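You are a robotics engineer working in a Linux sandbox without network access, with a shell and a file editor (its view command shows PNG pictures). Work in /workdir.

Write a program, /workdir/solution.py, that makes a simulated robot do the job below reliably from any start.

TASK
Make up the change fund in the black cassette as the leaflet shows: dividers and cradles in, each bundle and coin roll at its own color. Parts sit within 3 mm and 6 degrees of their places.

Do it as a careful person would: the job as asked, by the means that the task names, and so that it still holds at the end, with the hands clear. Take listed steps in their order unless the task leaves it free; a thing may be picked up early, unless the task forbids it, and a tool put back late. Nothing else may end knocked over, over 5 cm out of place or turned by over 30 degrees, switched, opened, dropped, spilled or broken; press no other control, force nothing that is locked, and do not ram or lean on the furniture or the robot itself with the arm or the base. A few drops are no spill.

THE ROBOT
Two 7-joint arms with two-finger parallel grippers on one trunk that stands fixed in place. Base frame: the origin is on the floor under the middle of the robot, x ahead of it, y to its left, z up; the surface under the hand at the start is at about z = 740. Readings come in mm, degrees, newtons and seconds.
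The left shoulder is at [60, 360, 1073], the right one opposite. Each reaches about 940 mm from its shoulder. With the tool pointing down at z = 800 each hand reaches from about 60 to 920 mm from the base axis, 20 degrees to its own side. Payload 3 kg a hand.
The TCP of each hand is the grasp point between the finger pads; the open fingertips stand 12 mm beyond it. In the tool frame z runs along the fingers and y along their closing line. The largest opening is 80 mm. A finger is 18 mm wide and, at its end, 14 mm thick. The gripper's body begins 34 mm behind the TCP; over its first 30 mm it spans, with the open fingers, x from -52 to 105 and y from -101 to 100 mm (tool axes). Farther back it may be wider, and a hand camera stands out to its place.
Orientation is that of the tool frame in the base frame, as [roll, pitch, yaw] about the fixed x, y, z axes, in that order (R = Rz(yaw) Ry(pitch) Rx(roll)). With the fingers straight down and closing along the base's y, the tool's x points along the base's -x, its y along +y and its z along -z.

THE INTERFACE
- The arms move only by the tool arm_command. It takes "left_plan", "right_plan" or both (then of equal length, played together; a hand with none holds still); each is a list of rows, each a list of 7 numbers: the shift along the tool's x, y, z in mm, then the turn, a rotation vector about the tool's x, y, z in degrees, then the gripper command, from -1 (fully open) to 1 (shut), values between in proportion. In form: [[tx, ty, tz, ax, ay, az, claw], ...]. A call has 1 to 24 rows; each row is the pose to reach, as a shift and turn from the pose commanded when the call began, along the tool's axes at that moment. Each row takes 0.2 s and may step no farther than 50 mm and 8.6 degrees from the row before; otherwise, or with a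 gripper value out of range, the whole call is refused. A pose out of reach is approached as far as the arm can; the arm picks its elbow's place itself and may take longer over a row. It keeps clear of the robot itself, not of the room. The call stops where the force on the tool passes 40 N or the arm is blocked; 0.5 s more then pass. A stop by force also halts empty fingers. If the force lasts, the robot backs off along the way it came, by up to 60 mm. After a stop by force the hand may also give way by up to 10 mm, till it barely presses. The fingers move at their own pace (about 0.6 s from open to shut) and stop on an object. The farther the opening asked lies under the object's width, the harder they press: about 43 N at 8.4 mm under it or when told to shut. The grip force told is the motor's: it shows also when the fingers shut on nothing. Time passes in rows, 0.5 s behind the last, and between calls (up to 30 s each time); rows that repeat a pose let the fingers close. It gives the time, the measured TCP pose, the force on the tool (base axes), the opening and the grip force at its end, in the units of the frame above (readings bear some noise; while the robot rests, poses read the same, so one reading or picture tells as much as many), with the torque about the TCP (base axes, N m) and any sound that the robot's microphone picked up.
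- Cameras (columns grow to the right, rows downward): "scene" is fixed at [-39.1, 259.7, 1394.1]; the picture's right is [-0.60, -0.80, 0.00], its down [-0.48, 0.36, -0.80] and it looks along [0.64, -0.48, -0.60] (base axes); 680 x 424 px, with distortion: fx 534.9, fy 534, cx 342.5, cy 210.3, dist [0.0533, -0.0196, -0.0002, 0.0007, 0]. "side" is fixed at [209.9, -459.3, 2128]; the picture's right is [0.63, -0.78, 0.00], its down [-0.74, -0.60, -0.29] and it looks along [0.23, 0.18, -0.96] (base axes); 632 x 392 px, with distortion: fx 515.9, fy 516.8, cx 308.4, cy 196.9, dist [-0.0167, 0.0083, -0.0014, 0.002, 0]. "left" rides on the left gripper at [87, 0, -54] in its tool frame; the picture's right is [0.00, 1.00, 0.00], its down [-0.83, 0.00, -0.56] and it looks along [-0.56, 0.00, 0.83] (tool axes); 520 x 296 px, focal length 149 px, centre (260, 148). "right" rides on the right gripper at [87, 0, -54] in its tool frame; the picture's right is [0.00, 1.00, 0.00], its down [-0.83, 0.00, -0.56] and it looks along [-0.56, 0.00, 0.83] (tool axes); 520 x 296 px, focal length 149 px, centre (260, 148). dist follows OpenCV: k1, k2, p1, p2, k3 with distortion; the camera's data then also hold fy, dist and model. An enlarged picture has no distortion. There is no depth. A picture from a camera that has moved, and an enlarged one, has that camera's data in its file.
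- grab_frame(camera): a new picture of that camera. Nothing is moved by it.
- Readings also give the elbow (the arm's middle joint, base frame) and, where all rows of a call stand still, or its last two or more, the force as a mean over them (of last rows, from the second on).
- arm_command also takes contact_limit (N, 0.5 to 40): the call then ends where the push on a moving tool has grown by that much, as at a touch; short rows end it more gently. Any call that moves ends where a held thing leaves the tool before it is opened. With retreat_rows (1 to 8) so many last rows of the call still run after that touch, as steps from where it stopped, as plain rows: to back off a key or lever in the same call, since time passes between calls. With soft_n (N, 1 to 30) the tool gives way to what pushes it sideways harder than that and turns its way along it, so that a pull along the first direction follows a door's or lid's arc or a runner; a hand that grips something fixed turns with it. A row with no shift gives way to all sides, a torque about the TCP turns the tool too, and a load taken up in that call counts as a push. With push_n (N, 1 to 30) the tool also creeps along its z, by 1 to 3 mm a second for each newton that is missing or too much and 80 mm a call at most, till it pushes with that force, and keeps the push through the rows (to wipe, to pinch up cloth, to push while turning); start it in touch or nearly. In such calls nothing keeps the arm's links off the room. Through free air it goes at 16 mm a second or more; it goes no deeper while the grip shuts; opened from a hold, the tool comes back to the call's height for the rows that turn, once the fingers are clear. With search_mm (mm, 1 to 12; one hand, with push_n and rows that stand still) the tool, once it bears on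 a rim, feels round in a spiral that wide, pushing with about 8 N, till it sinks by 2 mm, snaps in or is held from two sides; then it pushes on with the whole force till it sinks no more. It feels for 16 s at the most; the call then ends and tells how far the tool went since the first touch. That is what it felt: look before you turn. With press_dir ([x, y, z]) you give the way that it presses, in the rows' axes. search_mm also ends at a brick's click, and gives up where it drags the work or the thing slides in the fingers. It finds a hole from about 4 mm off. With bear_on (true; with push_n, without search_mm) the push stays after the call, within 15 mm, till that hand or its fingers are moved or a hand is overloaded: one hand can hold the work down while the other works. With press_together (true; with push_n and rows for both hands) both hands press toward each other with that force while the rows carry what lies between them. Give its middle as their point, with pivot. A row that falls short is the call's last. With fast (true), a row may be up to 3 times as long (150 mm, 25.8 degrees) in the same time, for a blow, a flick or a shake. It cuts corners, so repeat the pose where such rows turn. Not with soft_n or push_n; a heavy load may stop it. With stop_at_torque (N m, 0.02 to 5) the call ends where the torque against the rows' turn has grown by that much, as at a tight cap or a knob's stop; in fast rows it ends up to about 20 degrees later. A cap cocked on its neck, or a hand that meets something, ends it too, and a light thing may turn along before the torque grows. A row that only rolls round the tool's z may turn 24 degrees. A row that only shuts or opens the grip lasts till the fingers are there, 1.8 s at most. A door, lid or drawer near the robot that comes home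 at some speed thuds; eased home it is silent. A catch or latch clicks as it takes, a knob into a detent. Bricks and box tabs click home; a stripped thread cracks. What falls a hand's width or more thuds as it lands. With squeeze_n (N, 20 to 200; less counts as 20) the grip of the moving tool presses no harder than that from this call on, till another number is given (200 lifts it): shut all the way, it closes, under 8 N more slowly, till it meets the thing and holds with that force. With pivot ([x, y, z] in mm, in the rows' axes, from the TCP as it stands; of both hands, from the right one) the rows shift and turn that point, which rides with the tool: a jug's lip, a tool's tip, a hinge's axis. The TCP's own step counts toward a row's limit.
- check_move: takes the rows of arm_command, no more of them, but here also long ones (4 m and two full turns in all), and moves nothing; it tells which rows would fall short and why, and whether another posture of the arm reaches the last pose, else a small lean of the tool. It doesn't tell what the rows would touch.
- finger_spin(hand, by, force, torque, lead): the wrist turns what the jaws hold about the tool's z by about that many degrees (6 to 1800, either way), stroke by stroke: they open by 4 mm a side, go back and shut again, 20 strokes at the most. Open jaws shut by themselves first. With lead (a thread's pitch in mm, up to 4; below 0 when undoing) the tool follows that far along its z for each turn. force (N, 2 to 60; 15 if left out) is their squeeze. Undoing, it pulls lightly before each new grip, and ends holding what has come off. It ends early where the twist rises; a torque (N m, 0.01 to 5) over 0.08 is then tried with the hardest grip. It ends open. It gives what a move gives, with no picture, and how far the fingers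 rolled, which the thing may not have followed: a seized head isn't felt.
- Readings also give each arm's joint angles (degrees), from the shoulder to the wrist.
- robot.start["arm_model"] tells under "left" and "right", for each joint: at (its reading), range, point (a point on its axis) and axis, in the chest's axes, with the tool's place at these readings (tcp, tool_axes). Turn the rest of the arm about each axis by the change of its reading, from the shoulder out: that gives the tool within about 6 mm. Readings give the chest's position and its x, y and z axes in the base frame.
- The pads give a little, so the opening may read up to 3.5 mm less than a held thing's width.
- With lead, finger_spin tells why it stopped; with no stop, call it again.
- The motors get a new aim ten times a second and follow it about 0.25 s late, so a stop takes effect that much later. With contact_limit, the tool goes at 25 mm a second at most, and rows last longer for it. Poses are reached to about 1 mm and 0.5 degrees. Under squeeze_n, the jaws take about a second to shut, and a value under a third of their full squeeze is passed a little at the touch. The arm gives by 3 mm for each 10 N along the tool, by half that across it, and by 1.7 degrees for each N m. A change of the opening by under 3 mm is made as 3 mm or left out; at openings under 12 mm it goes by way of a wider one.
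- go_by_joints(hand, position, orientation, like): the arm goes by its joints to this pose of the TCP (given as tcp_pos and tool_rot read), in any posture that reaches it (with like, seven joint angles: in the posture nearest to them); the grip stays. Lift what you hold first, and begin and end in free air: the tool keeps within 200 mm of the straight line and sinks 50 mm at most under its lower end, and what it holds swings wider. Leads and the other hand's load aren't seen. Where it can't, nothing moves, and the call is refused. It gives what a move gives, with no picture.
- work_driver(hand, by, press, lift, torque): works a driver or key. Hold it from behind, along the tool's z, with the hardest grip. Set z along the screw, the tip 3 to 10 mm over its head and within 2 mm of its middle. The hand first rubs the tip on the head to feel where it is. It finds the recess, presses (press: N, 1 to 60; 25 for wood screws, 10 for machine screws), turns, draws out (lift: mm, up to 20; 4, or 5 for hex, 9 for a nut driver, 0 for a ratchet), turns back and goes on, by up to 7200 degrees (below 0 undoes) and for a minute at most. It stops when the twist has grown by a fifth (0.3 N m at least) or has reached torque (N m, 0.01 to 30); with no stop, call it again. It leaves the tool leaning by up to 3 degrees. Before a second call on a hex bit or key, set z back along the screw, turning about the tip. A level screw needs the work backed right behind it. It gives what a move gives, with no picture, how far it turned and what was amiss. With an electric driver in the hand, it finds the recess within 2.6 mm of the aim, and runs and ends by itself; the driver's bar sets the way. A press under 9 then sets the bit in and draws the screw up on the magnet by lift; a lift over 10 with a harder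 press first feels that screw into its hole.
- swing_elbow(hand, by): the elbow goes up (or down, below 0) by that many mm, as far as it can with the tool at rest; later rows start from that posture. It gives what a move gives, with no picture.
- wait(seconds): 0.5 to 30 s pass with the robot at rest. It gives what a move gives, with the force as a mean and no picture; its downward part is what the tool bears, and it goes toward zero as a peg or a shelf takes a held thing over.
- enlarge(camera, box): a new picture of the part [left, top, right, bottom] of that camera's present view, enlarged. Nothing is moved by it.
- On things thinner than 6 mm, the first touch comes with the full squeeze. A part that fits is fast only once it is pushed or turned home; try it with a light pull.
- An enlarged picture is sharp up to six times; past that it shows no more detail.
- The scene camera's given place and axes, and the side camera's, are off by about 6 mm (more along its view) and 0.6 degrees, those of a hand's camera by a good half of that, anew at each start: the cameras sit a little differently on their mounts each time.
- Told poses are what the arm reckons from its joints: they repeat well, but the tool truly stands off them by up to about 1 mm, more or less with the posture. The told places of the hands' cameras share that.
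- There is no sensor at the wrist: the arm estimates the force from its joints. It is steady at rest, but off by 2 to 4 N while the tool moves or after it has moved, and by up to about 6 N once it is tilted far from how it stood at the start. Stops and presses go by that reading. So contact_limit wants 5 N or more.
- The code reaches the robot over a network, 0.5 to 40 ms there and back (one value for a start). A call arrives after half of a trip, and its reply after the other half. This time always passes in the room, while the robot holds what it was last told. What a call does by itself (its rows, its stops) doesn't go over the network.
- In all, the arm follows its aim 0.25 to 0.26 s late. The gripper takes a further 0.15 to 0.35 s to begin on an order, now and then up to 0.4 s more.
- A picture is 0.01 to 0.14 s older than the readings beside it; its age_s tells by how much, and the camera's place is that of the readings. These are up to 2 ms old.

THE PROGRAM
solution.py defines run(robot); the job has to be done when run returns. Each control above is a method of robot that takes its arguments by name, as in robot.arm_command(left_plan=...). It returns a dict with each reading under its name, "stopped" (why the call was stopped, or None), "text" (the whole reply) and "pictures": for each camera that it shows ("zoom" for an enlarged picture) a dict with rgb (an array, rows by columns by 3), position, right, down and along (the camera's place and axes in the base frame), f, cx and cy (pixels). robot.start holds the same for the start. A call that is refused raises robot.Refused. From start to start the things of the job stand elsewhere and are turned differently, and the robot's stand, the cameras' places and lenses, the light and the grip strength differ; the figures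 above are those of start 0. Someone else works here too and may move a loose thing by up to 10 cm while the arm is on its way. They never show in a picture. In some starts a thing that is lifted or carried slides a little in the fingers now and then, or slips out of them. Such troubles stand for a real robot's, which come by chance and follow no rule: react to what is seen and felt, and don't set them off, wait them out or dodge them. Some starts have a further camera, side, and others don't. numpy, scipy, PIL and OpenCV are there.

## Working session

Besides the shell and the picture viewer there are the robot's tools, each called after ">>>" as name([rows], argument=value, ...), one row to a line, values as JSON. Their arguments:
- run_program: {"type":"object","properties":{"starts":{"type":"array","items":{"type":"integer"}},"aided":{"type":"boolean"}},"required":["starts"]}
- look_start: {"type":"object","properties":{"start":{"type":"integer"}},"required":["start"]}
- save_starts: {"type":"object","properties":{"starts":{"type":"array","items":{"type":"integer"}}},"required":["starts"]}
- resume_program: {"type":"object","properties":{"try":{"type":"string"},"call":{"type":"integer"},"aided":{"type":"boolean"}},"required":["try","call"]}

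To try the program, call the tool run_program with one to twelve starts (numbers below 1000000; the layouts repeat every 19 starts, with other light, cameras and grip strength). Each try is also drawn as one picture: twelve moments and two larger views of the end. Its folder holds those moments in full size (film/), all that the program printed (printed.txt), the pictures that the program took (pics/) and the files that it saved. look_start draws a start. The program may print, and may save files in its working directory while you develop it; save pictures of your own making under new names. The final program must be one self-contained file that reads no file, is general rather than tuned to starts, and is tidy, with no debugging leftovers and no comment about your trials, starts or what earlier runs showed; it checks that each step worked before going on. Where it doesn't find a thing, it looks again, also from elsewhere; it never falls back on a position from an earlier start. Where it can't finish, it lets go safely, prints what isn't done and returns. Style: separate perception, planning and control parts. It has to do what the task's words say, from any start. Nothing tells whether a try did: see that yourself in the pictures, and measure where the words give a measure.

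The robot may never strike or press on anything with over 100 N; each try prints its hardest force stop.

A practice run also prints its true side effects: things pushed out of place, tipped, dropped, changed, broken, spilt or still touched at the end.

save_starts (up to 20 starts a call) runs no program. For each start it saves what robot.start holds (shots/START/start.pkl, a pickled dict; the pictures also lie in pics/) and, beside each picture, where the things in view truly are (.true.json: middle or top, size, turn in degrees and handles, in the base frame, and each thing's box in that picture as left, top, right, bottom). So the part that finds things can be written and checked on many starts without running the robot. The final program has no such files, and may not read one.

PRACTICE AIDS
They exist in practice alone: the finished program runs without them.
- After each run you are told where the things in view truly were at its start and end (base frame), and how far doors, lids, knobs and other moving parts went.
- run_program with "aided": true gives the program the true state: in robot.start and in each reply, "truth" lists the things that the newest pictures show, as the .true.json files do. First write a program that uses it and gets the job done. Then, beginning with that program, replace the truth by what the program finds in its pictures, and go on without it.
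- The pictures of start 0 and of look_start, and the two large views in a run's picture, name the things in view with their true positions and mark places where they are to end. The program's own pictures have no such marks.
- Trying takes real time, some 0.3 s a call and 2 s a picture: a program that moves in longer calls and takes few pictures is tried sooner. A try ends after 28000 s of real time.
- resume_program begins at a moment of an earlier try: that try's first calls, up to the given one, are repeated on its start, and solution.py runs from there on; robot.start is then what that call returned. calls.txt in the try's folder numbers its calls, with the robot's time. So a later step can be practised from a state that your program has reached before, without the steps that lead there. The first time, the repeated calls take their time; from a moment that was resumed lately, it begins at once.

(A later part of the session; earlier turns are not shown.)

```bash
cd /workdir; cat src/4_planning.py
```

```text
# ======================================================================================
# Planning
# ======================================================================================

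POINTING_DOWN = pose(turn=180 * Y)
MAX_OPENING = 80.0
TRAVEL_ROOM = 22.0
STRAY = 100.0      # how far a loose part may have been moved since it was seen
AMPLE = 4.0        # more room than this around the fingers is no better
BRUSH = 1.0        # by how much they may lack room, if there is no better way
MAX_TILT = 36.0    # of a hand that takes something up
DETOUR = 8.0       # what speaks against setting a part down on its way, counted like mm of room that are lacking
HANDOVER_GAP, WITHDRAWAL = 20.0, 110.0
MEETING_POINT = np.array([480.0, 0.0, TABLE_Z + 190])


# ---- Reach ---------------------------------------------------------------------------

class Kinematics:
    """The chain of an arm's joints, as the robot tells it."""
    READY = np.array([0.0, 10.0, 0.0, 120.0, 0.0, 50.0, 0.0])
    PLACING = [0, 1, 3, 4, 5]  # the joints that place the tool's axis while the elbow stays up
    MARGIN, LEAST_BEND = 10.0, 48.0

    def __init__(self, model, chest):
        self.axes, self.points = np.array(model["axis"]) @ chest[:3, :3].T, transform(chest, model["point"])
        self.angles = np.array(model["at"])
        self.tool = chest @ pose_from_axes(model["tcp"], np.array(model["tool_axes"]).T)
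        self.low, self.high = np.array(model["range"]).T + [[self.MARGIN], [-self.MARGIN]]
        self.low[3] = self.LEAST_BEND
        self.shoulder = self.points[0]
        self.wrist_sense = np.sign(self.axes[6] @ self.tool[:3, 2])

    def forward(self, joints):
        """The tool's pose at these angles, with each joint's axis and a point on it."""
        motion, axes, points = np.eye(4), [], []
        for axis, point, angle in zip(self.axes, self.points, joints - self.angles):
            axes.append(motion[:3, :3] @ axis)
            points.append(transform(motion, point))
            motion = motion @ pose(point, axis * angle) @ pose(-point)
        return motion @ self.tool, np.array(axes), np.array(points)

    def posture(self, hand):
        """The angles that come nearest to the pose, and whether they reach it well within their ranges."""
        joints, marks = self.READY.copy(), np.array([0 * Z, -200 * Z])
        for _ in range(25):
            tool, axes, points = self.forward(joints)
            reached = transform(tool, marks)
            miss = (transform(hand, marks) - reached).ravel()
            if np.abs(miss).max() < 1:
                break
            slopes = np.radians(np.cross(axes[:, None], reached - points[:, None])).reshape(7, 6)[self.PLACING]
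            step = np.linalg.solve(slopes @ slopes.T + 0.03 * np.eye(5), slopes @ miss)
            joints[self.PLACING] += step * min(1.0, 30 / np.abs(step).max())
            joints = np.clip(joints, self.low, self.high)
        middle = (self.low[6] + self.high[6]) / 2
        joints[6] = middle + wrapped(self.wrist_sense * heading(tool[:3, :3].T @ hand[:3, 0]) - middle)
        return joints, np.abs(miss).max() < 1 and self.low[6] < joints[6] < self.high[6]

    def strain(self, *hands):
        """How far the wrist is twisted in these poses; inf if one of them is out of reach."""
        postures = (self.posture(hand) for hand in hands)
        return max(abs(joints[6]) + max(abs(joints[4]) - 80, 0) + 3 * max(25 - joints[5], 0) if reached else np.inf
                   for joints, reached in postures)

    def reaches(self, *hands):
        return self.strain(*hands) < np.inf


def hand_pose(position, yaw=0.0, lean=0.0):
    """The fingers down, the camera on the robot's side at yaw 0; a lean points the fingers ahead."""
    return pose(position, Z * yaw) @ pose(turn=-lean * Y) @ POINTING_DOWN


def backed_off(hand, distance):
    return hand @ pose(-Z * distance)


def tilt(hand):
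    return np.degrees(np.arccos(np.clip(-hand[2, 2], -1, 1)))


def is_alike(hand, other):
    """Whether the fingers come to nearly the same place in these two poses."""
    return np.linalg.norm((hand - other)[:3, 3] * (1, 1, 3)) < 10 and abs(hand[:3, 1] @ other[:3, 1]) > 0.99


def camera_station(arm, eye, yaw=0.0, lean=0.0):
    """The pose of the hand that brings its camera to this place, or as near as the arm reaches."""
    hand = hand_pose((0, 0, 0), yaw, lean)
    hand = shifted(hand, np.asarray(eye) - transform(hand, arm.mount[:3, 3]))
    inward = (arm.kinematics.shoulder + 450 * X - hand[:3, 3]) * (1, 1, 0)
    steps = [shifted(hand, inward * share) for share in np.linspace(0, 1, 30)]
    return next((step for step in steps if arm.kinematics.reaches(step)), steps[-1])


def sweep(arm, start, end, step, turn_step):
    """Poses on the straight line to end, easing in and out, spinning the way round that the wrist can."""
    swing = rotation_vector(aligning(start[:3, 2], end[:3, 2])[:3, :3])
    shift = end[:3, 3] - start[:3, 3]
    spin = offset(nudged(start, np.append(shift, swing)), end)[5]
    wrist = (arm.kinematics.posture(end)[0] - arm.kinematics.posture(start)[0])[6] * arm.kinematics.wrist_sense
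    spin += 360 * round((wrist - spin) / 360)
    rows = np.ceil(1.3 * max(np.linalg.norm(shift) / step, (np.linalg.norm(swing) + abs(spin)) / turn_step, 0.1))
    shares = np.arange(1, rows + 1) / rows
    shares -= 0.3 * np.sin(2 * np.pi * shares) / (2 * np.pi)
    return [nudged(start, np.append(shift, swing) * share) @ pose(turn=Z * spin * share) for share in shares]


# ---- Travel --------------------------------------------------------------------------

class Airspace:
    """Where an arm, with what it holds, may travel."""

    def __init__(self, scene, arm, opening=None):
        self.arm = arm
        self.things = scene.things(without=arm.load)
        self.loose = [part for part in scene.loose_parts() if part is not arm.load]
        unseen = [part.shape.size[2] for part in scene.parts if part.frame is None]
        self.floor = TABLE_Z + HOLDER_FLOOR + max(unseen, default=0)  # a part that is not found may stand anywhere
        self.bulk = hand_points(max(arm.opening, arm.asked_opening) if opening is None else opening)
        if arm.load is not None:
            self.bulk = np.vstack([self.bulk, transform(inverse(arm.grip), arm.load.shape.surface)])

    def is_free(self, hand):
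        points = transform(hand, self.bulk)
        for part in self.loose:
            near = np.linalg.norm(points[:, :2] - part.position[:2], axis=1) < part.shape.size[0] / 2 + STRAY
            if (points[near, 2] < part.corners[:, 2].max() + TRAVEL_ROOM).any():
                return False
        return min(points[:, 2].min() - self.floor, clearance(points, self.things)) >= TRAVEL_ROOM

    def over(self, hand):
        """The lowest free pose at or over this one."""
        heights = (raised(hand, height) for height in range(0, 250, 5))
        return next((higher for higher in heights if self.is_free(higher)), raised(hand, 250))

    def route(self, goal):
        """Corners of the way to the goal: up, across as low as is free, and down."""
        ends = self.over(self.arm.aim), self.over(goal)
        lowest = min(end[2, 3] for end in ends)
        for level in np.arange(lowest, max(lowest + 1, TABLE_Z + 380), 10):
            first, second = (at_height(end, max(level, end[2, 3])) for end in ends)
            if all(self.is_free(hand) for hand in sweep(self.arm, first, second, 25, 12)):
                break
        return [first, second, goal]


# ---- Grasps --------------------------------------------------------------------------

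@dataclass
class Handling:
    """How a kind of part is taken and put in."""
    side: str          # the arm that is asked first
    depth: float       # how far the fingertips reach below its top, if it is that thick
    offsets: dict      # where along it the fingers may take it, with what speaks against each place
    entry: float       # how deep it sinks into its seat
    play: float        # how far off it may be as it enters


LONG_OFFSETS = {0: 0, 20: 2, 45: 5, 64: 8}  # a long part that is held off its middle sags
HANDLING = {"divider": Handling("left", 13.0, LONG_OFFSETS, 34.0, 0.6),
            "bundle": Handling("left", 16.0, LONG_OFFSETS, 44.0, 0.7),
            "cradle": Handling("right", 14.0, {27: 0, 35: 1}, 10.0, 0.8),
            "roll": Handling("right", 25.0, {0: 0, 4: 0.5, 22: 7}, 11.5, 0.7)}

# The turns that bring each side of a part up; there are two ways to close the fingers on an end.
SIDES_UP = [pose(turn=X * angle) for angle in (0, 90, -90, 180)]
SIDES_UP += [pose(turn=Z * spin) @ pose(turn=Y * angle) for spin in (0, 90) for angle in (90, -90)]


@dataclass(eq=False)
class Grasp:
    grip: np.ndarray     # the hand's pose in the part once it holds it
    taking: np.ndarray   # the same before the fingers shut, which may right a leaning part
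    width: float         # between the shut fingers
    span: float          # that the open fingers must clear
    depth: float
    cost: float


@cache
def grasps_of(shape):
    """All ways to take a part, each with what speaks against it."""
    handling, grasps = HANDLING[shape.kind], []
    for side in SIDES_UP[:1] if shape.kind == "roll" else SIDES_UP:
        length, width, height = np.abs(side[:3, :3]) @ shape.size
        offsets = {sense * x: cost for x, cost in handling.offsets.items() for sense in (1, -1) if x < length / 2 - 9}
        offsets = offsets or {0: 0}
        if side is not SIDES_UP[0]:  # an end is best, as it leaves the other hand room to take over
            offsets = {x: 0.03 * (max(offsets) - abs(x)) for x in offsets}
        skews = (0,) if shape.kind == "roll" else (0, 10, -10) if width > height else (0, 10, -10, 20, -20, 30, -30)
        for x, lean, skew, spared in itertools.product(offsets, np.arange(-35, 36, 7), skews, (0, 4)):
            sine, cosine = abs(np.sin(np.radians(skew))), np.cos(np.radians(skew))
            span = width * cosine + 2 * height * sine
            depth = min(handling.depth, height - 2) - spared
            tips = height * cosine - width / 2 * sine - depth
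            level = tips + FINGERTIP * np.cos(np.radians(lean)) + 9 * abs(np.sin(np.radians(lean)))
            cost = 0.1 * abs(lean) + offsets[x] + 0.2 * abs(skew) + 0.6 * spared
            for yaw in (0, 180) if span < MAX_OPENING - 5 else ():
                hand = pose(turn=Z * yaw) @ hand_pose((x, 0, level), 0, lean)
                grip, taking = (inverse(side) @ pose(-Z * height / 2, X * turn) @ hand for turn in (0, skew))
                grasps.append(Grasp(grip, taking, width, span, height - tips, cost))
    return grasps


def is_from_above(grip):
    """Whether the hand holds the part by its sides from its top, as it must to put it in."""
    return abs(grip[1, 1]) > 0.9 and grip[2, 2] < -0.7


def is_plain(grasp):
    return is_from_above(grasp.grip) and grasp.span == grasp.width and grasp.cost < 3


def best_opening(hand, span, things):
    """The opening that leaves the fingers most room on both sides, and that room."""
    gaps = [gap for gap in (8, 6, 4.5, 3, 2, 1.5) if span + 2 * gap <= MAX_OPENING]
    rooms = [min(gap, clearance(transform(hand, finger_points(span + 2 * gap)), things) + 0.5) for gap in gaps]
    best = np.argmax(np.array(rooms) + 0.01 * np.array(gaps))
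    return span + 2 * gaps[best], rooms[best]


def cheapest(options, costs):
    """The option that costs least, or None if all cost inf; costs(option) is drawn on only as far as needed."""
    queue = [(0.0, i, option, costs(option)) for i, option in enumerate(options)]
    while queue:
        total, i, option, items = heapq.heappop(queue)
        cost = next(items, None)
        if cost is None:
            return option
        if cost < np.inf:
            heapq.heappush(queue, (total + cost, i, option, items))
    return None


def tightness(room):
    return max(AMPLE - room, 0) ** 2 / AMPLE if room >= -BRUSH else np.inf


def body_room(hand, things):
    return clearance(transform(hand, HAND_BODY_POINTS), things) / 3


def plan_put(scene, arm, part, grip, last_turn=None):
    """How awkward it is for the arm to put the part in with this grip, and which way round; inf and None if it can't."""
    things, options = scene.things(without=part), [(np.inf, None)]
    for turn in (0, 180):
        hand = scene.place_of(part, turn) @ grip
        room = min(clearance(transform(hand, finger_points(part.shape.size[1])), things) + 0.5, body_room(hand, things))
        strain = arm.kinematics.strain(hand, raised(hand, 90))
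        options.append((tightness(room) + 0.02 * strain + 3 * (last_turn not in (None, turn)), turn))
    return min(options, key=lambda option: option[0])


@dataclass
class Pick:
    arm: object
    grasp: Grasp
    opening: float


def plan_pick(scene, arms, part, frame):
    """The best way for one of the arms to take the part from this pose and get it on; None if there is none."""
    things = scene.things(without=part)

    @cache
    def opening_for(grasp):
        return best_opening(frame @ grasp.taking, grasp.span, things)

    @cache
    def detour_for(arm):
        plain = filter(is_plain, grasps_of(part.shape))
        return DETOUR * all(plan_put(scene, arm, part, grasp.grip)[1] is None for grasp in plain)

    def costs(option):
        grasp, (arm, other) = option
        hand, direct = frame @ grasp.taking, is_from_above(grasp.grip)
        yield grasp.cost + 3 * (arm.side != HANDLING[part.shape.kind].side)
        yield 5 * sum(is_alike(hand, miss) for miss in part.misses)
        if not direct:
            camera_away = arm.sign * grasp.grip[:3, 0] @ np.cross(Z, grasp.grip[:3, 2]) > 0  # as the hands will meet
            yield 8 + 4 * camera_away + detour_for(other)
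        yield tightness(opening_for(grasp)[1])
        yield 0.02 * arm.kinematics.strain(hand, raised(hand, 70))
        yield tightness(body_room(hand, things))
        if direct:
            yield min(plan_put(scene, arm, part, grasp.grip)[0], 2 * DETOUR)
        elif plan_handover(scene, arm, other, part, grasp.grip) is None:
            yield np.inf

    def suits(grasp):
        """A skewed grasp is only for righting a part that leans; it would jam one that stands in a slot."""
        limit = MAX_TILT if grasp.span == grasp.width else min(tilt(frame @ grasp.grip) - 5, MAX_TILT)
        return tilt(frame @ grasp.taking) < limit

    best = cheapest(itertools.product(filter(suits, grasps_of(part.shape)), (arms, arms[::-1])), costs)
    return best and Pick(best[1][0], best[0], opening_for(best[0])[0])


# ---- Turning a part by way of the other hand -----------------------------------------

@dataclass
class Handover:
    frame: np.ndarray   # of the part as the hands meet
    grasp: Grasp        # of the hand that takes over


def hands_apart(shape, giving, taking):
    """The distance between two hands that have these grips on a part, their fingers a little open."""
    first, second = (np.abs(grip[:3, 1]) @ shape.size + HANDOVER_GAP for grip in (giving, taking))
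    points = transform(inverse(giving) @ taking, hand_points(round(second))[::2])
    return box_distance(points, np.vstack([HAND_BODY, finger_boxes(first)])).min()


def meeting(giver, taker, giving, taking):
    """A pose of the part that both hands reach from their own sides, as upright as may be; or None."""
    facing = aligning(giving[:3, 2] - taking[:3, 2], Y * taker.sign)
    steepest = angle_between(giving[:3, 2], taking[:3, 2]) / 2 + 20

    def costs(frame):
        hands = {giver: frame @ giving, taker: frame @ taking}
        leaning = max(tilt(hand) for hand in hands.values())
        yield leaning if leaning < steepest else np.inf
        for arm, hand in hands.items():
            yield 0 if transform(hand, HAND_BODY_POINTS)[:, 2].min() > TABLE_Z + 100 else np.inf
            yield 0.1 * arm.kinematics.strain(hand, backed_off(hand, WITHDRAWAL))

    return cheapest((pose(MEETING_POINT, Z * swing) @ pose(turn=X * roll) @ pose(turn=Y * spin) @ facing
                     for swing, roll, spin in grid((0, 25, -25), (0, 15, -15), range(0, 360, 30))), costs)


def plan_handover(scene, giver, taker, part, grip):
    """Where the other hand can take the part over from above; None if it cannot."""
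    @cache
    def frame_for(grasp):
        return meeting(giver, taker, grip, grasp.grip)

    def costs(grasp):
        yield grasp.cost
        yield 0 if hands_apart(part.shape, grip, grasp.grip) > 10 else np.inf
        yield min(plan_put(scene, taker, part, grasp.grip)[0], DETOUR)
        yield np.inf if frame_for(grasp) is None else 0.01 * taker.kinematics.strain(frame_for(grasp) @ grasp.grip)

    best = cheapest(filter(is_plain, grasps_of(part.shape)), costs)
    return best and Handover(frame_for(best), best)


# ---- Setting down and pushing --------------------------------------------------------

def plan_set_down(scene, arm, part):
    """A pose of the hand that stands its load on a free spot of the table before the robot; or None."""
    things = scene.things(without=part)
    bulk = np.vstack([hand_points(MAX_OPENING), transform(inverse(arm.grip), part.shape.surface)])
    held = hand_pose((0, 0, 0)) @ inverse(arm.grip)
    up = max((sense * held[:3, axis] for axis in range(3) for sense in (1, -1)), key=lambda axis: axis[2])
    resting = aligning(up, Z) @ hand_pose((0, 0, 0))
    height = TABLE_Z - transform(resting @ inverse(arm.grip), part.shape.corners)[:, 2].min()
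    spots = grid(range(430, 700, 30), range(-480, 481, 30))
    spots = spots[np.argsort(np.linalg.norm(spots - (MEETING_POINT[0], 0.5 * scene.cassette.position[1]), axis=1))]
    for (x, y), yaw in itertools.product(spots, (0, -60 * arm.sign)):
        hand = pose((x, y, height), Z * yaw) @ resting
        if distance_to(transform(hand, bulk), things, 25) >= 25 and arm.kinematics.reaches(hand, raised(hand, 90)):
            return hand
    return None


@dataclass
class Push:
    arm: object
    start: np.ndarray
    end: np.ndarray


def plan_push(scene, arms, part):
    """A push with shut fingers that gets the part away from what hems it in; None if there is no room for one."""
    things, points, pushes = scene.things(without=part), transform(part.frame, part.shape.surface), []
    for turn, distance in grid((0, 180, 90, -90), (32, 50, 80, 110)):
        angle = heading(part.frame[:3, 0]) + turn
        way = pose(turn=Z * angle)[:3, 0]
        in_slot = min(clearance(points, things), 0) if turn % 180 == 0 else 0
        jam = in_slot - min(clearance(points + way * distance * share, things) for share in (0.3, 0.6, 1))
        if jam > 5:
            continue
        beside = np.abs((points - part.position) @ np.cross(Z, way)) < 9
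        rear = points[beside][(points[beside] @ way).argmin()]
        contact = part.position + way * ((rear - part.position) @ way)
        face = points[beside & (np.abs((points - rear) @ way) < 9)]
        contact[2] = max(face[:, 2].min() + 2.5, face[:, 2].max() - 14) + FINGERTIP
        for arm, yaw in itertools.product(arms, (0, 180, 90, -90)):
            start = hand_pose(contact - way * (15 if yaw % 180 == 0 else 21), angle + yaw)
            end = shifted(start, way * (distance + 6))
            path = (transform(between(start, end, share), hand_points(0)) for share in np.linspace(0, 1, 10))
            if min(clearance(bulk, things) for bulk in path) > 0.5 and arm.kinematics.reaches(start, end):
                pick = plan_pick(scene, arms, part, shifted(part.frame, way * distance))
                cost = (20 if pick is None else pick.grasp.cost) + max(jam, 0) + 0.04 * distance
                pushes.append((cost, Push(arm, start, end)))
                break
    return min(pushes, key=lambda entry: entry[0], default=(0, None))[1]
```

```bash
cd /workdir; cat src/5_control.py
```

```text
# ======================================================================================
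# Control
# ======================================================================================

MAX_ROWS = 24
PAD_GIVE = 4.5


class Setback(Exception):
    """A step did not work; the part has to be tried afresh."""


class Missing(Setback):
    """The part cannot be had at all."""


class Arm:
    """One arm with its gripper and camera."""

    def __init__(self, robot, side):
        self.robot, self.side = robot, side
        self.camera = Camera()
        self.sign = 1 if side == "left" else -1
        chest = pose_from_axes(robot.start["chest position"], np.array(robot.start["chest axes"]).T)
        self.kinematics = Kinematics(robot.start["arm_model"][side], chest)
        self.load, self.grip, self.grip_width = None, None, 0.0
        self.read(robot.start)
        self.aim = self.tool
        self.asked_opening = self.opening
        self.lens = robot.start["pictures"][side]
        self.mount = inverse(self.tool) @ self.view_of(self.lens).told

    def order(self, control, **arguments):
        try:
            reply = getattr(self.robot, control)(**arguments)
        except self.robot.Refused as refusal:
            raise Setback(f"the robot refused an order ({refusal})") from None
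        log.reply(reply)  #dbg
        return reply

    def read(self, reply):
        turn = Rotation.from_euler("xyz", reply[f"{self.side}_tool_rot"], degrees=True)
        self.tool = pose(reply[f"{self.side}_tcp_pos"], turn.as_rotvec(degrees=True))
        self.opening = reply[f"{self.side}_opening"]
        self.force = np.array(reply[f"{self.side}_wrist_force"])  #dbg
        self.hold(self.grip)

    def hold(self, grip):
        """Takes note of the hand's pose in its load, and so of where that is."""
        self.grip = grip
        if self.load is not None:
            self.load.frame = self.tool @ inverse(grip)

    def check_load(self):
        if self.load is not None and self.opening < self.grip_width - 3:
            log("DROP", self.load, self.load.position)  #dbg
            self.load = None
            raise Setback("it slipped out of the fingers")

    # ---- Moving ----

    def follow(self, poses, **options):
        """Goes through the poses, one to a row; gives the reason if the arm was stopped."""
        claw = float(np.clip(1 - 2 * self.asked_opening / MAX_OPENING, -1, 1))
        for first in range(0, len(poses), MAX_ROWS):
            batch = poses[first:first + MAX_ROWS]
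            rows = [[*map(float, offset(self.aim, target)), claw] for target in batch]
            reply = self.order("arm_command", **{f"{self.side}_plan": rows}, **options)
            self.read(reply)
            miss = offset(batch[-1], self.tool)
            astray = max(np.linalg.norm(miss[:3]), 2 * np.linalg.norm(miss[3:]))
            stopped = reply["stopped"] or ("it fell short" if astray > 15 else None)
            drift = 0.0 if options else 0.2 if astray < 4 else 1.0  # in touch, the arm gives; in the open, it does not
            self.aim = self.tool if stopped else between(batch[-1], self.tool, drift)
            if astray > 4 and not stopped: log("    astray", miss, "F", self.force)  #dbg
            if stopped: log("    stop:", stopped[:150], "miss", miss, "F", self.force, "op", self.opening)  #dbg
            self.check_load()
            if stopped:
                return stopped
        return None

    def move(self, *corners, step=45.0, **options):
        """Goes straight from corner to corner, by at most step mm a row."""
        poses = [self.aim]
        for corner in corners:
            if np.abs(offset(poses[-1], corner)).max() > 0.02:
                poses += sweep(self, poses[-1], corner, step, 8.3)
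        return self.follow(poses[1:], **options)

    def settle(self, target, lever, tolerance):
        """Corrects the pose till points a lever's length along the tool's x lie within the tolerance."""
        for _ in range(6):
            miss = departure(self.tool, target)
            ends = transform(self.tool, [X * lever, -X * lever]) - transform(target, [X * lever, -X * lever])
            log("    settle", miss, np.abs(ends[:, :2]).max().round(2))  #dbg
            if np.abs(ends[:, :2]).max() < tolerance and np.abs(miss[3:]).max() < 0.7:
                break
            self.follow([nudged(self.aim, -0.5 * miss)])
        self.aim = shifted(target, Z * miss[2])

    def advance(self, target, force, step):
        """Goes gently to the target or till it meets the force; tells how far short of it the hand has stopped."""
        way = target[:3, 3] - self.aim[:3, 3]
        count = max(1, int(np.ceil(np.linalg.norm(way) / step)))
        self.follow([shifted(self.aim, way * (i + 1) / count) for i in range(count)], contact_limit=force)
        return (target - self.tool)[:3, 3] @ unit(way)

    def rest(self):
        self.read(self.order("wait", seconds=0.5))
        self.check_load()

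    # ---- Gripping ----

    def set_opening(self, opening):
        self.asked_opening = opening
        self.follow([self.aim])
        log("    opening", opening, self.opening, self.force)  #dbg

    def take(self, part, frame, width):
        """Shuts the fingers, which should hold the part in this pose; tells whether they have met it."""
        self.set_opening(0.0)
        if not width - PAD_GIVE < self.opening < width + 2:
            return False
        self.load, self.grip_width = part, self.opening
        self.hold(squared(inverse(frame) @ self.tool))
        return True

    def let_go(self, opening):
        self.load = None
        self.follow([at_height(self.aim, self.tool[2, 3])])
        self.set_opening(opening)

    # ---- Looking ----

    def view_of(self, picture):
        log.pictures += 1  #dbg
        return View(picture, self.camera, self.tool, self.opening)

    def look(self, points=None, margin=0.0):
        """A picture, enlarged to these points and so many mm around them if any are given."""
        self.rest()
        if points is None:
            return self.view_of(self.order("grab_frame", camera=self.side)["pictures"][self.side])
        size = np.array(self.lens["rgb"].shape[1::-1], float)
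        placed = transform(inverse(self.tool @ self.mount @ self.camera.mount_error), points)
        pixels = [self.lens["cx"], self.lens["cy"]] + self.lens["f"] * placed[:, :2] / np.maximum(placed[:, 2:], 1)
        border = 6 + self.lens["f"] * margin / np.maximum(placed[:, 2:], 1)
        low, high = np.clip((pixels - border).min(0), 0, size), np.clip((pixels + border).max(0), 0, size)
        half = size / 2 * np.clip(((high - low) / size).max(), 0.2, 1)
        middle = np.clip((low + high) / 2, half, size - half)
        window = [float(edge) for edge in (*(middle - half), *(middle + half))]
        return self.view_of(self.order("enlarge", camera=self.side, box=window)["pictures"]["zoom"])
```

```bash
cd /workdir; cat src/6_job.py; cat dbg.py
```

```text
# ======================================================================================
# The job
# ======================================================================================

# Where the left hand's camera goes, with the hand's yaw and lean; the right hand's are mirrored.
FIRST_STATIONS = (((480, 0, 1080), -20, -8), ((480, 260, 1080), 0, -8), ((450, 520, 1080), 10, -8))
# The same, counted from the cassette.
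CALIBRATION_STATIONS = (((-140, 20, 250), 0, 8), ((-70, 140, 200), -55, 0),
                        ((-40, 20, 230), -15, -22), ((-120, -30, 190), 20, 0))
SURVEY_STATIONS = (((-110, 290, 330), 0, -10), ((-20, 240, 260), -15, -5), ((-200, 430, 300), 10, -12),
                   ((-250, 120, 280), -10, -15), ((60, 440, 280), 0, -5), ((-100, 20, 300), -20, -10))
# Where a part is offered to its seat, try after try: mm along it and across it.
OFFERS = ((0, 0), (0, 0), (0, 0.7), (0, -0.7), (1.5, 0), (-1.5, 0), (0, 1.5), (0, -1.5), (3, 0), (-3, 0))
ATTEMPTS = 10


class Job:
    def __init__(self, robot):
        self.scene = Scene()
        self.arms = {side: Arm(robot, side) for side in ("left", "right")}

    # ---- Getting about ----

    def rise(self, arm):
        if arm.move(Airspace(self.scene, arm).over(arm.aim), step=20):
            raise Setback(f"the {arm.side} arm was stopped as it rose")

    def travel(self, arm, goal, opening=None):
        self.rise(arm)
        arm.asked_opening = arm.asked_opening if opening is None else opening
        if arm.move(*Airspace(self.scene, arm).route(goal)):
            raise Setback(f"the {arm.side} arm was stopped on its way")

    def hover(self, arm, hand, opening=None):
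        self.travel(arm, Airspace(self.scene, arm, opening).over(hand), opening)

    def park(self, arm):
        rest = hand_pose((430, 540 * arm.sign, TABLE_Z + 260))
        if np.linalg.norm(offset(arm.tool, rest)) > 5:
            self.travel(arm, rest)

    def other(self, arm):
        return next(other for other in self.arms.values() if other is not arm)

    def call_up(self, side):
        """The arm of this side, with the other one out of its way."""
        self.park(self.other(self.arms[side]))
        return self.arms[side]

    def look(self, arm, eye, yaw, lean, points=None):
        self.hover(arm, camera_station(arm, eye, yaw, lean), MAX_OPENING)
        view = arm.look(points)
        if arm.camera.table_color is None:
            arm.camera.table_color = measure_table_color(view)
        return view

    def look_from(self, arm, station, origin=np.zeros(3), points=None):
        (x, y, z), yaw, lean = station
        return self.look(arm, origin + (x, y * arm.sign, z), yaw * arm.sign, lean, points)

    def look_around(self, middle, areas=None):
        """Views of a place from three sides, enlarged to each of these sets of points or to its surroundings."""
        arm = self.call_up("left" if middle[1] > -40 else "right")
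        spot, ahead = np.append(middle[:2], TABLE_Z + 30), heading(middle - arm.kinematics.shoulder)
        areas = areas or [spot + grid((-110, 110), (-110, 110), (0,))]
        eyes = {yaw: transform(pose(spot, Z * yaw), (-95, 0, 195)) for yaw in ahead + np.array([-65, 0, 65])}
        return [self.look(arm, eye, yaw, -8, area) for yaw, eye in eyes.items() for area in areas]

    # ---- Getting to know the table ----

    def find_cassette(self):
        """Tells which arm has found it."""
        for station, side in itertools.product(FIRST_STATIONS, self.arms):
            frame = self.scene.locate_cassette(self.look_from(self.call_up(side), station))
            if frame is not None:
                self.scene.move_cassette(frame)
                return side
        raise Setback("the cassette was not found")

    def calibrate(self, arm):
        """Learns on the cassette how the arm's camera sits, and reads the cassette's colors."""
        scene, cassette, views, seen_at = self.scene, self.scene.cassette, [], []
        for station in 2 * CALIBRATION_STATIONS:
            view = self.look_from(arm, station, cassette.position, cassette.corners if views else None)
            frame = scene.locate_cassette(view, cassette.frame)
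            if frame is not None:
                views.append(view)
                seen_at.append(frame)
                scene.move_cassette(level(frame))
            if len(views) == len(CALIBRATION_STATIONS):
                break
        if len(views) < 2:
            raise Setback(f"the {arm.side} hand's camera did not make out the cassette")
        scene.move_cassette(calibrate(views, cassette.shape, seen_at))
        log("calibrated", departure(scene.cassette.frame, np.eye(4)), offset(np.eye(4), arm.camera.mount_error))  #dbg
        if not scene.parts:
            scene.read_plan(views)
        if scene.leaflet.frame is None:
            scene.find_leaflet([views[0], self.look_from(arm, SURVEY_STATIONS[0], cassette.position)])

    def survey(self, arm, parts, enough):
        """Looks from one station after another till all these parts are found this well."""
        scene, quality = self.scene, dict.fromkeys(parts, 0.0)
        for station in SURVEY_STATIONS:
            unsure = [part for part in parts if quality[part] < enough]
            if not unsure:
                break
            view = self.look_from(arm, station, scene.cassette.position)
            for part in sorted(unsure, key=lambda part: -part.shape.size[2]):
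                fit = scene.search(part, view)
                if is_found(fit) and fit.quality > quality[part]:
                    part.frame, quality[part] = fit.frame, fit.quality
                    if part.lost_at is None:
                        scene.infer_rack()

    def get_to_know(self):
        first = self.arms[self.find_cassette()]
        second = self.other(first)
        for arm in (first, second):
            self.calibrate(self.call_up(arm.side))
        if not self.scene.parts:
            raise Setback("the colors of the cassette could not be read")
        for arm in (second, first):
            own = [part for part in self.scene.parts if HANDLING[part.shape.kind].side == arm.side]
            self.survey(self.call_up(arm.side), own, FOUND)

    def examine(self, part):
        """Checks a find, if there is one, from close by; a divider is looked at end by end."""
        if part.frame is not None:
            areas = [part.corners]
            if part.shape.kind == "divider":
                areas = [(part.corners + 2 * transform(part.frame, X * x)) / 3 for x in (-75, 75)]
            self.scene.examine(part, self.look_around(part.position, areas))

    def locate(self, part):
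        """Looks for a part where it was last, then over the whole table, then closely all around."""
        usual = self.arms[HANDLING[part.shape.kind].side]
        last = self.scene.cassette.position + 250 * usual.sign * Y if part.lost_at is None else part.lost_at

        def look_at(spot):
            self.scene.review(self.look_around(spot), spot, part)

        def look_over_table(arm):
            self.survey(self.call_up(arm.side), [part], SURE)

        spots = np.array([transform(pose(last, Z * angle), 220 * X) for angle in range(0, 360, 60)])
        searches = [(look_at, last), (look_over_table, usual), (look_over_table, self.other(usual))]
        for search, where in searches + [(look_at, spot) for spot in spots[on_table(spots)]]:
            search(where)
            self.examine(part)
            if part.frame is not None:
                return
        raise Missing("it was not found")

    # ---- Taking up ----

    def close_in(self, arm, part, grasp):
        """Slides the open fingers over the part and shuts them."""
        target, opening = part.frame @ grasp.taking, arm.asked_opening
        standoff = backed_off(target, 1.15 * grasp.depth + 4)
        stopped = arm.move(standoff)
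        if not stopped:
            arm.settle(standoff, 10, 0.9)
        if stopped or arm.advance(target, 8, 4) > 3.5 or not arm.take(part, target @ inverse(grasp.grip), grasp.width):
            part.misses.append(target)
            arm.set_opening(opening)
            arm.move(backed_off(arm.aim, 50))
            raise Setback("the fingers missed it")

    def lift_off(self, arm, opening):
        """Raises the load gently, and puts it back if it is caught in something."""
        start = arm.aim
        if arm.advance(raised(start, 20), 9, 5) > 5:
            arm.load.misses.append(start)
            arm.advance(start, 15, 5)
            arm.let_go(opening)
            raise Setback("it is caught")

    def pick(self, part):
        """Takes the part after a last look from close by; gives the arm that holds it, or None if it is hemmed in."""
        for _ in range(4):
            pick = plan_pick(self.scene, list(self.arms.values()), part, part.frame)
            if pick is None:
                return None
            log(" pick", pick.arm.side, pick.grasp.grip[:3, 3], pick.grasp.grip[:3, 2], "cost", pick.grasp.cost, "opening", pick.opening)  #dbg
            arm, expected = self.call_up(pick.arm.side), part.frame
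            above = backed_off(expected @ pick.grasp.taking, pick.grasp.depth)
            central = shifted(above, (part.position - (expected @ pick.grasp.taking)[:3, 3]) * (1, 1, 0))
            aside = np.linalg.norm(central - above) > 40 and arm.kinematics.reaches(raised(central, 50))
            self.hover(arm, central if aside else above, pick.opening)
            if not self.scene.track(part, [arm.look(part.corners, 15)]):
                break
            if separation(part.shape, part.frame, expected) < 6:
                if aside:
                    self.hover(arm, above)
                self.close_in(arm, part, pick.grasp)
                self.lift_off(arm, pick.opening)
                return arm
        raise Setback("it is not where it was seen")

    def push_free(self, part):
        """Pushes the part away from what hems it in; tells whether there is room for that."""
        push = plan_push(self.scene, list(self.arms.values()), part)
        if push is not None:
            log(" push", push.start[:3, 3], push.end[:3, 3])  #dbg
            part.misses.clear()
            arm = self.call_up(push.arm.side)
            self.hover(arm, push.start, 0.0)
            if arm.advance(push.start, 8, 5) < 4:
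                arm.advance(push.end, 15, 4)
                arm.move(shifted(arm.aim, 8 * unit((push.start - push.end)[:3, 3])))
                part.frame = shifted(part.frame, (arm.tool - push.start)[:3, 3])
        return push is not None

    def look_at_load(self, arm):
        view = arm.look(arm.load.corners, 8)
        grip = self.scene.track_in_hand(arm.load, view, arm.grip)
        if grip is not None:
            arm.hold(grip)

    def hand_over(self, giver):
        """Passes a part that is held by the wrong faces to the other hand, which takes it from above."""
        part, taker = giver.load, self.other(giver)
        self.rise(giver)
        self.look_at_load(giver)
        plan = plan_handover(self.scene, giver, taker, part, giver.grip)
        if plan is None:
            raise Setback("the other hand cannot take it over")
        log(" handover", departure(plan.frame, np.eye(4)), plan.grasp.grip[:3, 3], plan.grasp.grip[:3, 2])  #dbg
        self.travel(giver, plan.frame @ giver.grip)
        self.look_at_load(giver)
        self.travel(taker, backed_off(part.frame @ plan.grasp.grip, WITHDRAWAL), plan.grasp.width + HANDOVER_GAP)
        giver.rest()
        self.close_in(taker, part, plan.grasp)
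        giver.let_go(min(giver.grip_width + HANDOVER_GAP, MAX_OPENING))
        giver.move(backed_off(giver.aim, WITHDRAWAL))
        return self.call_up(taker.side)

    # ---- Putting down ----

    def put(self, arm):
        """Lowers the load into its place till it meets the bottom, and lets go."""
        scene, part, turn = self.scene, arm.load, None
        handling, width = HANDLING[part.shape.kind], part.shape.size[1]
        for along, across in OFFERS:
            turn = plan_put(scene, arm, part, arm.grip, turn)[1]
            if turn is None:
                raise Setback("it cannot be put in as it is held")
            self.hover(arm, scene.place_of(part, turn) @ arm.grip)
            scene.track_cassette([arm.look()])
            self.look_at_load(arm)
            if plan_put(scene, arm, part, arm.grip, turn)[1] != turn:
                continue
            target = scene.place_of(part, turn) @ pose((along, across, 0)) @ arm.grip
            approach = raised(target, handling.entry + 3)
            if arm.move(at_height(target, arm.aim[2, 3]), approach, step=20):
                continue
            arm.settle(approach, part.shape.size[0] / 2, handling.play)
            short = arm.advance(raised(target, -3), 10, 2.5) - 3
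            log("  sunk", departure(arm.tool, target))  #dbg
            if short < 1 + 0.25 * handling.entry:
                arm.let_go(min(best_opening(arm.tool, width, scene.things(without=part))[0], width + 6))
                return
        raise Setback("it did not go in")

    def set_down(self, arm):
        """Stands the load on a free spot of the table, else on what is under it, and lets go."""
        hand = plan_set_down(self.scene, arm, arm.load)
        log(" set down", hand if hand is None else hand[:3, 3])  #dbg
        if hand is not None:
            self.hover(arm, hand)
        arm.advance(at_height(arm.aim, TABLE_Z), 8, 2.5)
        arm.let_go(min(arm.grip_width + 16, MAX_OPENING))

    def free_hands(self):
        for arm in self.arms.values():
            for _ in range(3):
                if arm.load is not None:
                    with contextlib.suppress(Setback):
                        self.set_down(self.call_up(arm.side))

    # ---- One part after another ----

    def inspect(self, arm, part):
        self.rise(arm)
        self.scene.track_cassette([arm.look()])
        if not self.scene.confirm(part, [arm.look(part.corners, 8)]):
            raise Setback("it does not seem to sit right")
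        log(" result", part, self.scene.misplacement(part, part.frame))  #dbg

    def attempt(self, part):
        """One try at a part; tells whether it now sits in its place."""
        looked_for = part.frame is None
        if looked_for:
            self.locate(part)
        if self.scene.is_in_place(part, part.frame):
            return True
        if len(part.misses) >= 3 and self.push_free(part):
            return False
        arm = self.pick(part)
        if arm is None:
            if looked_for and not self.push_free(part):
                raise Missing("there is no room to take it")
            return False
        if not is_from_above(arm.grip):
            arm = self.hand_over(arm)
        self.put(arm)
        self.inspect(arm, part)
        return True

    def install(self, part):
        log("==", part)  #dbg
        for _ in range(ATTEMPTS):
            try:
                part.seated = self.attempt(part)
            except Setback as setback:
                log("SETBACK", setback)  #dbg
                print(f"The {part}: {setback}.")
                self.free_hands()
                if isinstance(setback, Missing):
                    return
            if part.seated:
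                return
            if part.frame is not None:
                part.lose()

    def is_due(self, part):
        """Whether the part is still out and what it rests on or between is in."""
        kind, color = {"roll": ("cradle", part.shape.color), "bundle": ("divider", None)}.get(part.shape.kind, (0, 0))
        needed = [other for other in self.scene.parts if (other.shape.kind, other.shape.color) == (kind, color)]
        return not part.seated and all(other.seated for other in needed)

    def install_all(self):
        for _, group in itertools.groupby(self.scene.parts, lambda part: part.shape.kind):
            for part in 2 * list(group):  # one that was hemmed in may be free once the others are in
                if self.is_due(part):
                    self.install(part)

    def check_over(self):
        """Looks whether the parts that are in, as far as they show, have stayed in their places."""
        views = self.look_around(self.scene.cassette.position)
        if not self.scene.track_cassette(views):
            return
        for part in self.scene.parts:
            if part.seated and part.shape.kind != "divider":
                if not self.scene.confirm(part, views):
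                    log("RECHECK", part, self.scene.misplacement(part, part.frame))  #dbg
                    part.lose()
                else: log("FINAL", part, self.scene.misplacement(part, part.frame))  #dbg

    def work(self):
        self.get_to_know()
        self.install_all()
        self.check_over()
        self.install_all()

    def finish(self):
        """Leaves the hands empty and clear of the work, and tells how it stands."""
        self.free_hands()
        for arm in self.arms.values():
            with contextlib.suppress(Setback):
                self.park(arm)
        left_out = [str(part) for part in self.scene.parts if not part.seated] if self.scene.parts else ["everything"]
        print(f"Not done: {', '.join(left_out)}." if left_out else "The change fund is made up.")


def run(robot):
    job = Job(robot)
    try:
        job.work()
    except Setback as setback:
        print(f"Stopped: {setback}.")
    finally:
        job.finish()


import pickle as _pickle
np.set_printoptions(precision=2, suppress=True, linewidth=220, legacy='1.25')
def log(*a):
    line = ' '.join([f"{log.time:6.1f}", *[str(round(float(x), 2) if isinstance(x, (float, np.floating)) else np.array(x) if isinstance(x, tuple) else x) for x in a]])
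    if log.recording:
        with open('log.txt', 'a') as f: f.write(line + '\n')
    else: print(line)
log.time = 0
log.pictures = -2
log.recording = True
def euler(fr): return np.r_[fr[:3,3],Rotation.from_matrix(fr[:3,:3]).as_euler('xyz',degrees=True)].round(1)
def show(fit, ref=None):
    return fit and f"q={fit.quality:.2f} s={fit.support:.2f} c={fit.color:.2f} e={fit.evidence:.0f} {euler(fit.frame) if ref is None else departure(fit.frame, ref).round(1)}"
def _describe(t):
    return dict(kind=t.shape.kind, color=t.shape.color, size=t.shape.size, frame=t.frame, place=t.place, seated=t.seated)
def record(tag, views, scene, part=None, extra=None):
    if not log.recording: return
    with open('cases.pkl', 'ab') as f:
        _pickle.dump(dict(tag=tag, t=log.time, truth=log.truth, extra=extra, views=[dict(picture=v.index, told=v.told, tool=v.tool, opening=v.opening,
                          mount_error=v.camera.mount_error, table=v.camera.table_color) for v in views],
                          part=None if part is None else scene.parts.index(part), parts=[_describe(p) for p in scene.parts],
                          fixed=[_describe(t) for t in (scene.cassette, scene.leaflet, scene.rack)]), f)
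log.truth = []
def _reply(reply):
    log.time = reply.get("t", log.time)
    truth = reply.get("truth")
    if truth:
        log.truth = truth if isinstance(truth, list) else truth.get("things", truth)
        if not hasattr(log, "said"): log.said = True; log("TRUTHFORMAT", str(truth)[:300])
log.reply = _reply
NAMES = {"red roll": "penny", "blue roll": "nickel", "green roll": "dime", "orange roll": "quarter", "divider": "bill divider", "blue bundle": "one dollar",
         "red bundle": "five dollar", "yellow bundle": "ten dollar", "purple bundle": "twenty dollar"}
def true(part, fit):
    """the fit against the truth"""
    if not log.truth or fit is None: return ""
    frame = getattr(fit, "frame", fit)
    key = NAMES.get(str(part), f"{part.shape.color} coin cradle")
    ts = [t for t in log.truth if isinstance(t, dict) and t.get("name", "").startswith(key)]
    if not ts: return "T?"
    t = min(ts, key=lambda t: np.linalg.norm(frame[:3, 3] - t["centre"]))
    return f"ERR {(frame[:3, 3] - t['centre']).round(1)} yaw {wrapped(2 * (heading(frame[:3, 0]) - t.get('yaw', 0))) / 2:.0f} tilt {t.get('tilt')}"
```

```bash
cd /workdir; cp -r src src_v5; ls runs | tail -14; ls runs/017_start3010; grep -n "fell short" runs/017_start3010/log.txt | head -20; wc -l runs/017_start3010/calls.txt; head -5 runs/017_start3010/calls.txt; grep -c "fell short" runs/*/log.txt | grep -v ":0"
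```

```text
016_start13
016_start14
016_start18
016_start2
017_start3002
017_start3003
017_start3004
017_start3005
017_start3006
017_start3007
017_start3008
017_start3009
017_start3010
017_start3011
calls.txt
cases.pkl
film
film.png
log.txt
pics
printed.txt
solution.py
1282:3333.9     stop: it fell short miss [ 36.1   11.82 -21.74   1.11   1.77  -5.88] F [-0.8  3.5  1.6] op 79.8
1293:3391.2     stop: it fell short miss [ 36.54  12.96 -22.71   1.07   2.08  -6.37] F [-1.4  2.9  1.7] op 79.8
1304:3448.4     stop: it fell short miss [ 35.46  12.25 -22.3    0.62   1.9   -5.97] F [-1.3  0.5  1.4] op 79.8
1315:3505.0     stop: it fell short miss [ 35.29  12.01 -22.24   1.15   2.07  -6.17] F [-0.2  0.8  0.5] op 79.8
1327:3561.6     stop: it fell short miss [ 35.72  12.08 -21.79   1.05   1.78  -6.27] F [-1.9  3.2 -0.1] op 79.8
1338:3620.3     stop: it fell short miss [ 36.7   12.36 -23.53   0.73   1.89  -6.07] F [-1.4  1.4  1.7] op 79.8
1350:3679.7     stop: it fell short miss [ 36.02  11.08 -22.25   1.03   1.88  -6.07] F [1.1 1.8 1.1] op 79.8
1361:3738.3     stop: it fell short miss [ 37.84  11.75 -22.93   0.73   1.89  -6.07] F [-1.   0.4  0.2] op 79.8
1373:3795.7     stop: it fell short miss [ 36.3   12.08 -22.44   1.23   1.87  -6.08] F [-0.8  3.4  1.6] op 79.8
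1384:3853.1     stop: it fell short miss [ 36.6   12.27 -23.38   0.94   1.88  -6.17] F [0.7 2.2 0.8] op 79.8
2753 runs/017_start3010/calls.txt
1 2.4 s arm_command
2 3.9 s arm_command
3 5.0 s wait
4 5.0 s grab_frame
5 8.8 s arm_command
runs/013_start0/log.txt:2
runs/013_start3/log.txt:4
runs/013_start8/log.txt:2
runs/015_start14/log.txt:56
runs/017_start3010/log.txt:10
```

```bash
cd /workdir; awk '$2>3300 && $2<3340' runs/017_start3010/calls.txt; sed -n 1268,1284p runs/017_start3010/log.txt | cut -c1-200; for r in 013_start0 013_start3 013_start8; do grep -B3 -A1 "fell short" runs/$r/log.txt | cut -c1-170; done; grep -B3 -A1 "fell short" runs/015_start14/log.txt | head -30 | cut -c1-170
```

```text
2414 3303.3 s arm_command
2415 3304.3 s wait
2416 3304.3 s grab_frame
2417 3305.8 s arm_command
2418 3306.8 s wait
2419 3306.8 s grab_frame
2420 3309.5 s arm_command
2421 3310.6 s wait
2422 3310.6 s grab_frame
2423 3313.3 s arm_command
2424 3314.3 s wait
2425 3314.3 s grab_frame
2426 3317.2 s arm_command
2427 3318.2 s wait
2428 3318.2 s grab_frame
2429 3321.4 s arm_command
2430 3322.4 s wait
2431 3322.4 s grab_frame
2432 3326.0 s arm_command
2433 3330.6 s arm_command
2434 3331.6 s wait
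2435 3331.6 s grab_frame
2436 3333.9 s arm_command
2437 3337.7 s arm_command
3250.7   way up [28, -92, -117, -135, -46, 8, 17]
3250.7   explored green cradle q=0.51 s=0.51 c=0.81 e=28 [ 732.7 -229.1  792.1   68.2  -20.3 -172. ] ERR [-40.3 -23.1  27.1] yaw -82 tilt 0
3271.9   explored green cradle None 
3271.9 SETBACK it was not found
3271.9 == red cradle
3291.1   cassette q=0.66 s=0.66 c=0.88 e=601 [-0.  -0.3  0.2  0.1 -0.   0. ]
3291.1   explored red cradle None 
3304.3 survey red cradle None 
3306.8 survey red cradle None 
3310.6 survey red cradle None 
3314.3 survey red cradle None 
3318.2 survey red cradle None 
3322.4 survey red cradle None 
3331.6 survey red cradle None 
3333.9     stop: it fell short miss [ 36.1   11.82 -21.74   1.11   1.77  -5.88] F [-0.8  3.5  1.6] op 79.8
3333.9 SETBACK the left arm was stopped on its way
3350.0   cassette q=0.60 s=0.60 c=0.88 e=438 [ 0.  -0.1 -0.3  0.  -0.1 -0.1]
 831.3     settle [ 0.09  0.57 -0.27  0.04 -0.13  0.37] 0.8
 832.0     settle [-0.51 -0.23 -0.77  0.04 -0.13  0.27] 0.51
 834.0   sunk [ 0.99 -0.13  1.73  0.04  0.27 -0.23]
 835.9     stop: fell short miss [-0.87 -0.43 -5.04 -0.04  0.27  0.23] F [-0.6 -2.9 -0.2] op 31.0
 835.9     opening 30.76 31.0 [-0.6 -2.9 -0.2]
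--
 985.8 survey red roll q=0.73 s=0.76 c=0.76 [ 925.5 -103.9  749.6    0.    -0.    14.8]
 988.7 survey red roll q=0.90 s=0.90 c=0.92 [ 907.6 -307.3  754.8   -0.     0.1   20.6]
 988.7  pick right [-4.    0.   10.65] [ 0.36  0.   -0.93] cost 6.65 opening 35.55
 994.7     stop: fell short miss [-2.41 -0.66 -4.86  0.92 -0.5  -0.16] F [-4.3 -4.7  3.5] op 35.3
 994.7 SETBACK the right arm was stopped on its way
 104.3   in hand q=0.65 s=0.65 c=1.00 [618.8 -26.1 834.5   0.7   0.9   0.2] [ 6.12  0.59  2.23  0.23  0.52 -0.34]
 104.3   slid q=0.72 s=0.72 c=1.00 [626.8 -26.  838.    0.8  -2.3   0.1] [-0.83  0.77 -1.4   0.06 -2.58 -0.26]
 104.3   cassette q=0.31 s=0.44 c=0.52 [-0.1  0.1  0.1 -0.  -0.   0. ]
 105.8     stop: fell short miss [-0.88 -0.84 -8.48  0.54 -0.26  0.44] F [-2.8  2.7 16.2] op 12.6
 106.7     stop: fell short miss [ 0.54  0.68 10.63  0.01  0.4  -0.2 ] F [  0.2  -0.6 -11.6] op 11.8
 106.7 SETBACK the left arm was stopped as it rose
--
 111.3     stop: stopped in row 1 (left hand): the force on the tool passed its limit at 72 N (the readings are from after the stop); the commanded pose is now the mea mi
 112.5     stop: stopped in row 3 (left hand): the force on the tool changed by as much as was asked; the commanded pose now lies on the row's line, as far along as th mi
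 113.6     opening 27.8 27.1 [-2.9 -1.5  0.3]
 118.0     stop: fell short miss [-11.7    3.4    9.4    1.1    0.21   1.3 ] F [-0.9 -0.8 -0.2] op 27.3
 118.0 SETBACK the left arm was stopped on its way
--
 581.8     stop: stopped in row 3 (right hand): the force on the tool passed its limit at 49 N (the readings are from after the stop); the commanded pose is now the me mi
 582.9     stop: stopped in row 3 (right hand): the force on the tool changed by as much as was asked; the commanded pose now lies on the row's line, as far along as t mi
 584.0     opening 27.1 27.3 [ 0.6 -0.3  1.4]
 588.2     stop: fell short miss [-4.4 -1.3  2.9 -0.4 -0.1 -0.3] F [1.2 0.9 0.6] op 27.3
 588.2 SETBACK the right arm was stopped on its way
 644.8   in hand q=0.95 s=0.95 c=1.00 [ 728.1 -148.5  886.4    0.1   -1.5   -0.7] [-2.39  0.43  1.06  0.02 -1.42  0.29]
 644.8   cassette q=0.78 s=0.78 c=0.95 [ 0.6  0.4 -0.  -0.  -0.1  0.2]
 646.3     settle [-0.31 -0.24 -0.63 -0.09  0.08  0.22] 0.55
 650.8     stop: fell short miss [-1.04  0.26 -5.91  0.27  0.08 -0.23] F [ 0.  -0.1  7.3] op 10.2
 650.8   sunk [ 0.59  0.26  2.97 -0.29  0.08  0.21]
 652.4     opening 14.8 15.3 [ 0.3 -1.2  0.1]
 653.5     stop: fell short miss [ 1.32 -0.57  5.82 -0.1   0.08 -0.  ] F [ 1.2 -1.2 -0.9] op 15.3
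 653.5 SETBACK the left arm was stopped as it rose
1420.3 survey orange cradle None 
1424.2 survey orange cradle None 
1428.7 survey orange cradle None 
1431.2     stop: it fell short miss [  1.54 155.17   4.83   0.77  -1.77  -7.31] F [-0.2 -0.3 -1.6] op 79.6
1431.2 SETBACK the left arm was stopped on its way
--
1498.2 survey orange cradle None 
1502.1 survey orange cradle None 
1506.5 survey orange cradle None 
1509.2     stop: it fell short miss [  0.64 158.26   4.78   0.92  -1.98  -7.71] F [-0.7 -0.4  1.2] op 79.6
1509.2 SETBACK the left arm was stopped on its way
--
1594.7 survey orange cradle None 
1599.4 survey orange cradle None 
1604.0 survey orange cradle None 
1606.4     stop: it fell short miss [  1.9  156.55   4.49   0.86  -1.68  -7.21] F [ 0.2 -1.4 -2.1] op 79.6
1606.4 SETBACK the left arm was stopped on its way
--
1674.7 survey orange cradle None 
1678.5 survey orange cradle None 
1683.2 survey orange cradle None 
1685.6     stop: it fell short miss [  1.01 158.12   4.84   0.79  -1.97  -7.51] F [-0.6  0.4  0.5] op 79.6
1685.6 SETBACK the left arm was stopped on its way
--
1821.6 survey green cradle None 
1826.1 survey green cradle None 
1830.8 survey green cradle None 
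1833.4     stop: it fell short miss [  1.76 155.29   5.08   0.63  -1.97  -7.12] F [-0.1  0.4  0.5] op 79.6
1833.4 SETBACK the left arm was stopped on its way
--
```

```bash
cd /workdir; awk '$2>1415 && $2<1436' runs/015_start14/calls.txt; cp solution.py solution_keep.py; cat > solution.py <<'EOF'
def run(robot):
    r = robot.wait(seconds=0.5)
    print(r["text"])
    for rows in ([[-90, -50, 70, 0, 0, 15, -1]], [[0, -150, 0, 0, 0, 0, -1]]):
        print(robot.check_move(left_plan=rows)["text"])
    print(robot.start.get("arm_model"))
EOF
```

```text
887 1415.3 s arm_command
888 1416.3 s wait
889 1416.3 s grab_frame
890 1419.3 s arm_command
891 1420.3 s wait
892 1420.3 s grab_frame
893 1423.2 s arm_command
894 1424.2 s wait
895 1424.2 s grab_frame
896 1427.7 s arm_command
897 1428.7 s wait
898 1428.8 s grab_frame
899 1431.2 s arm_command
900 1435.0 s arm_command
```

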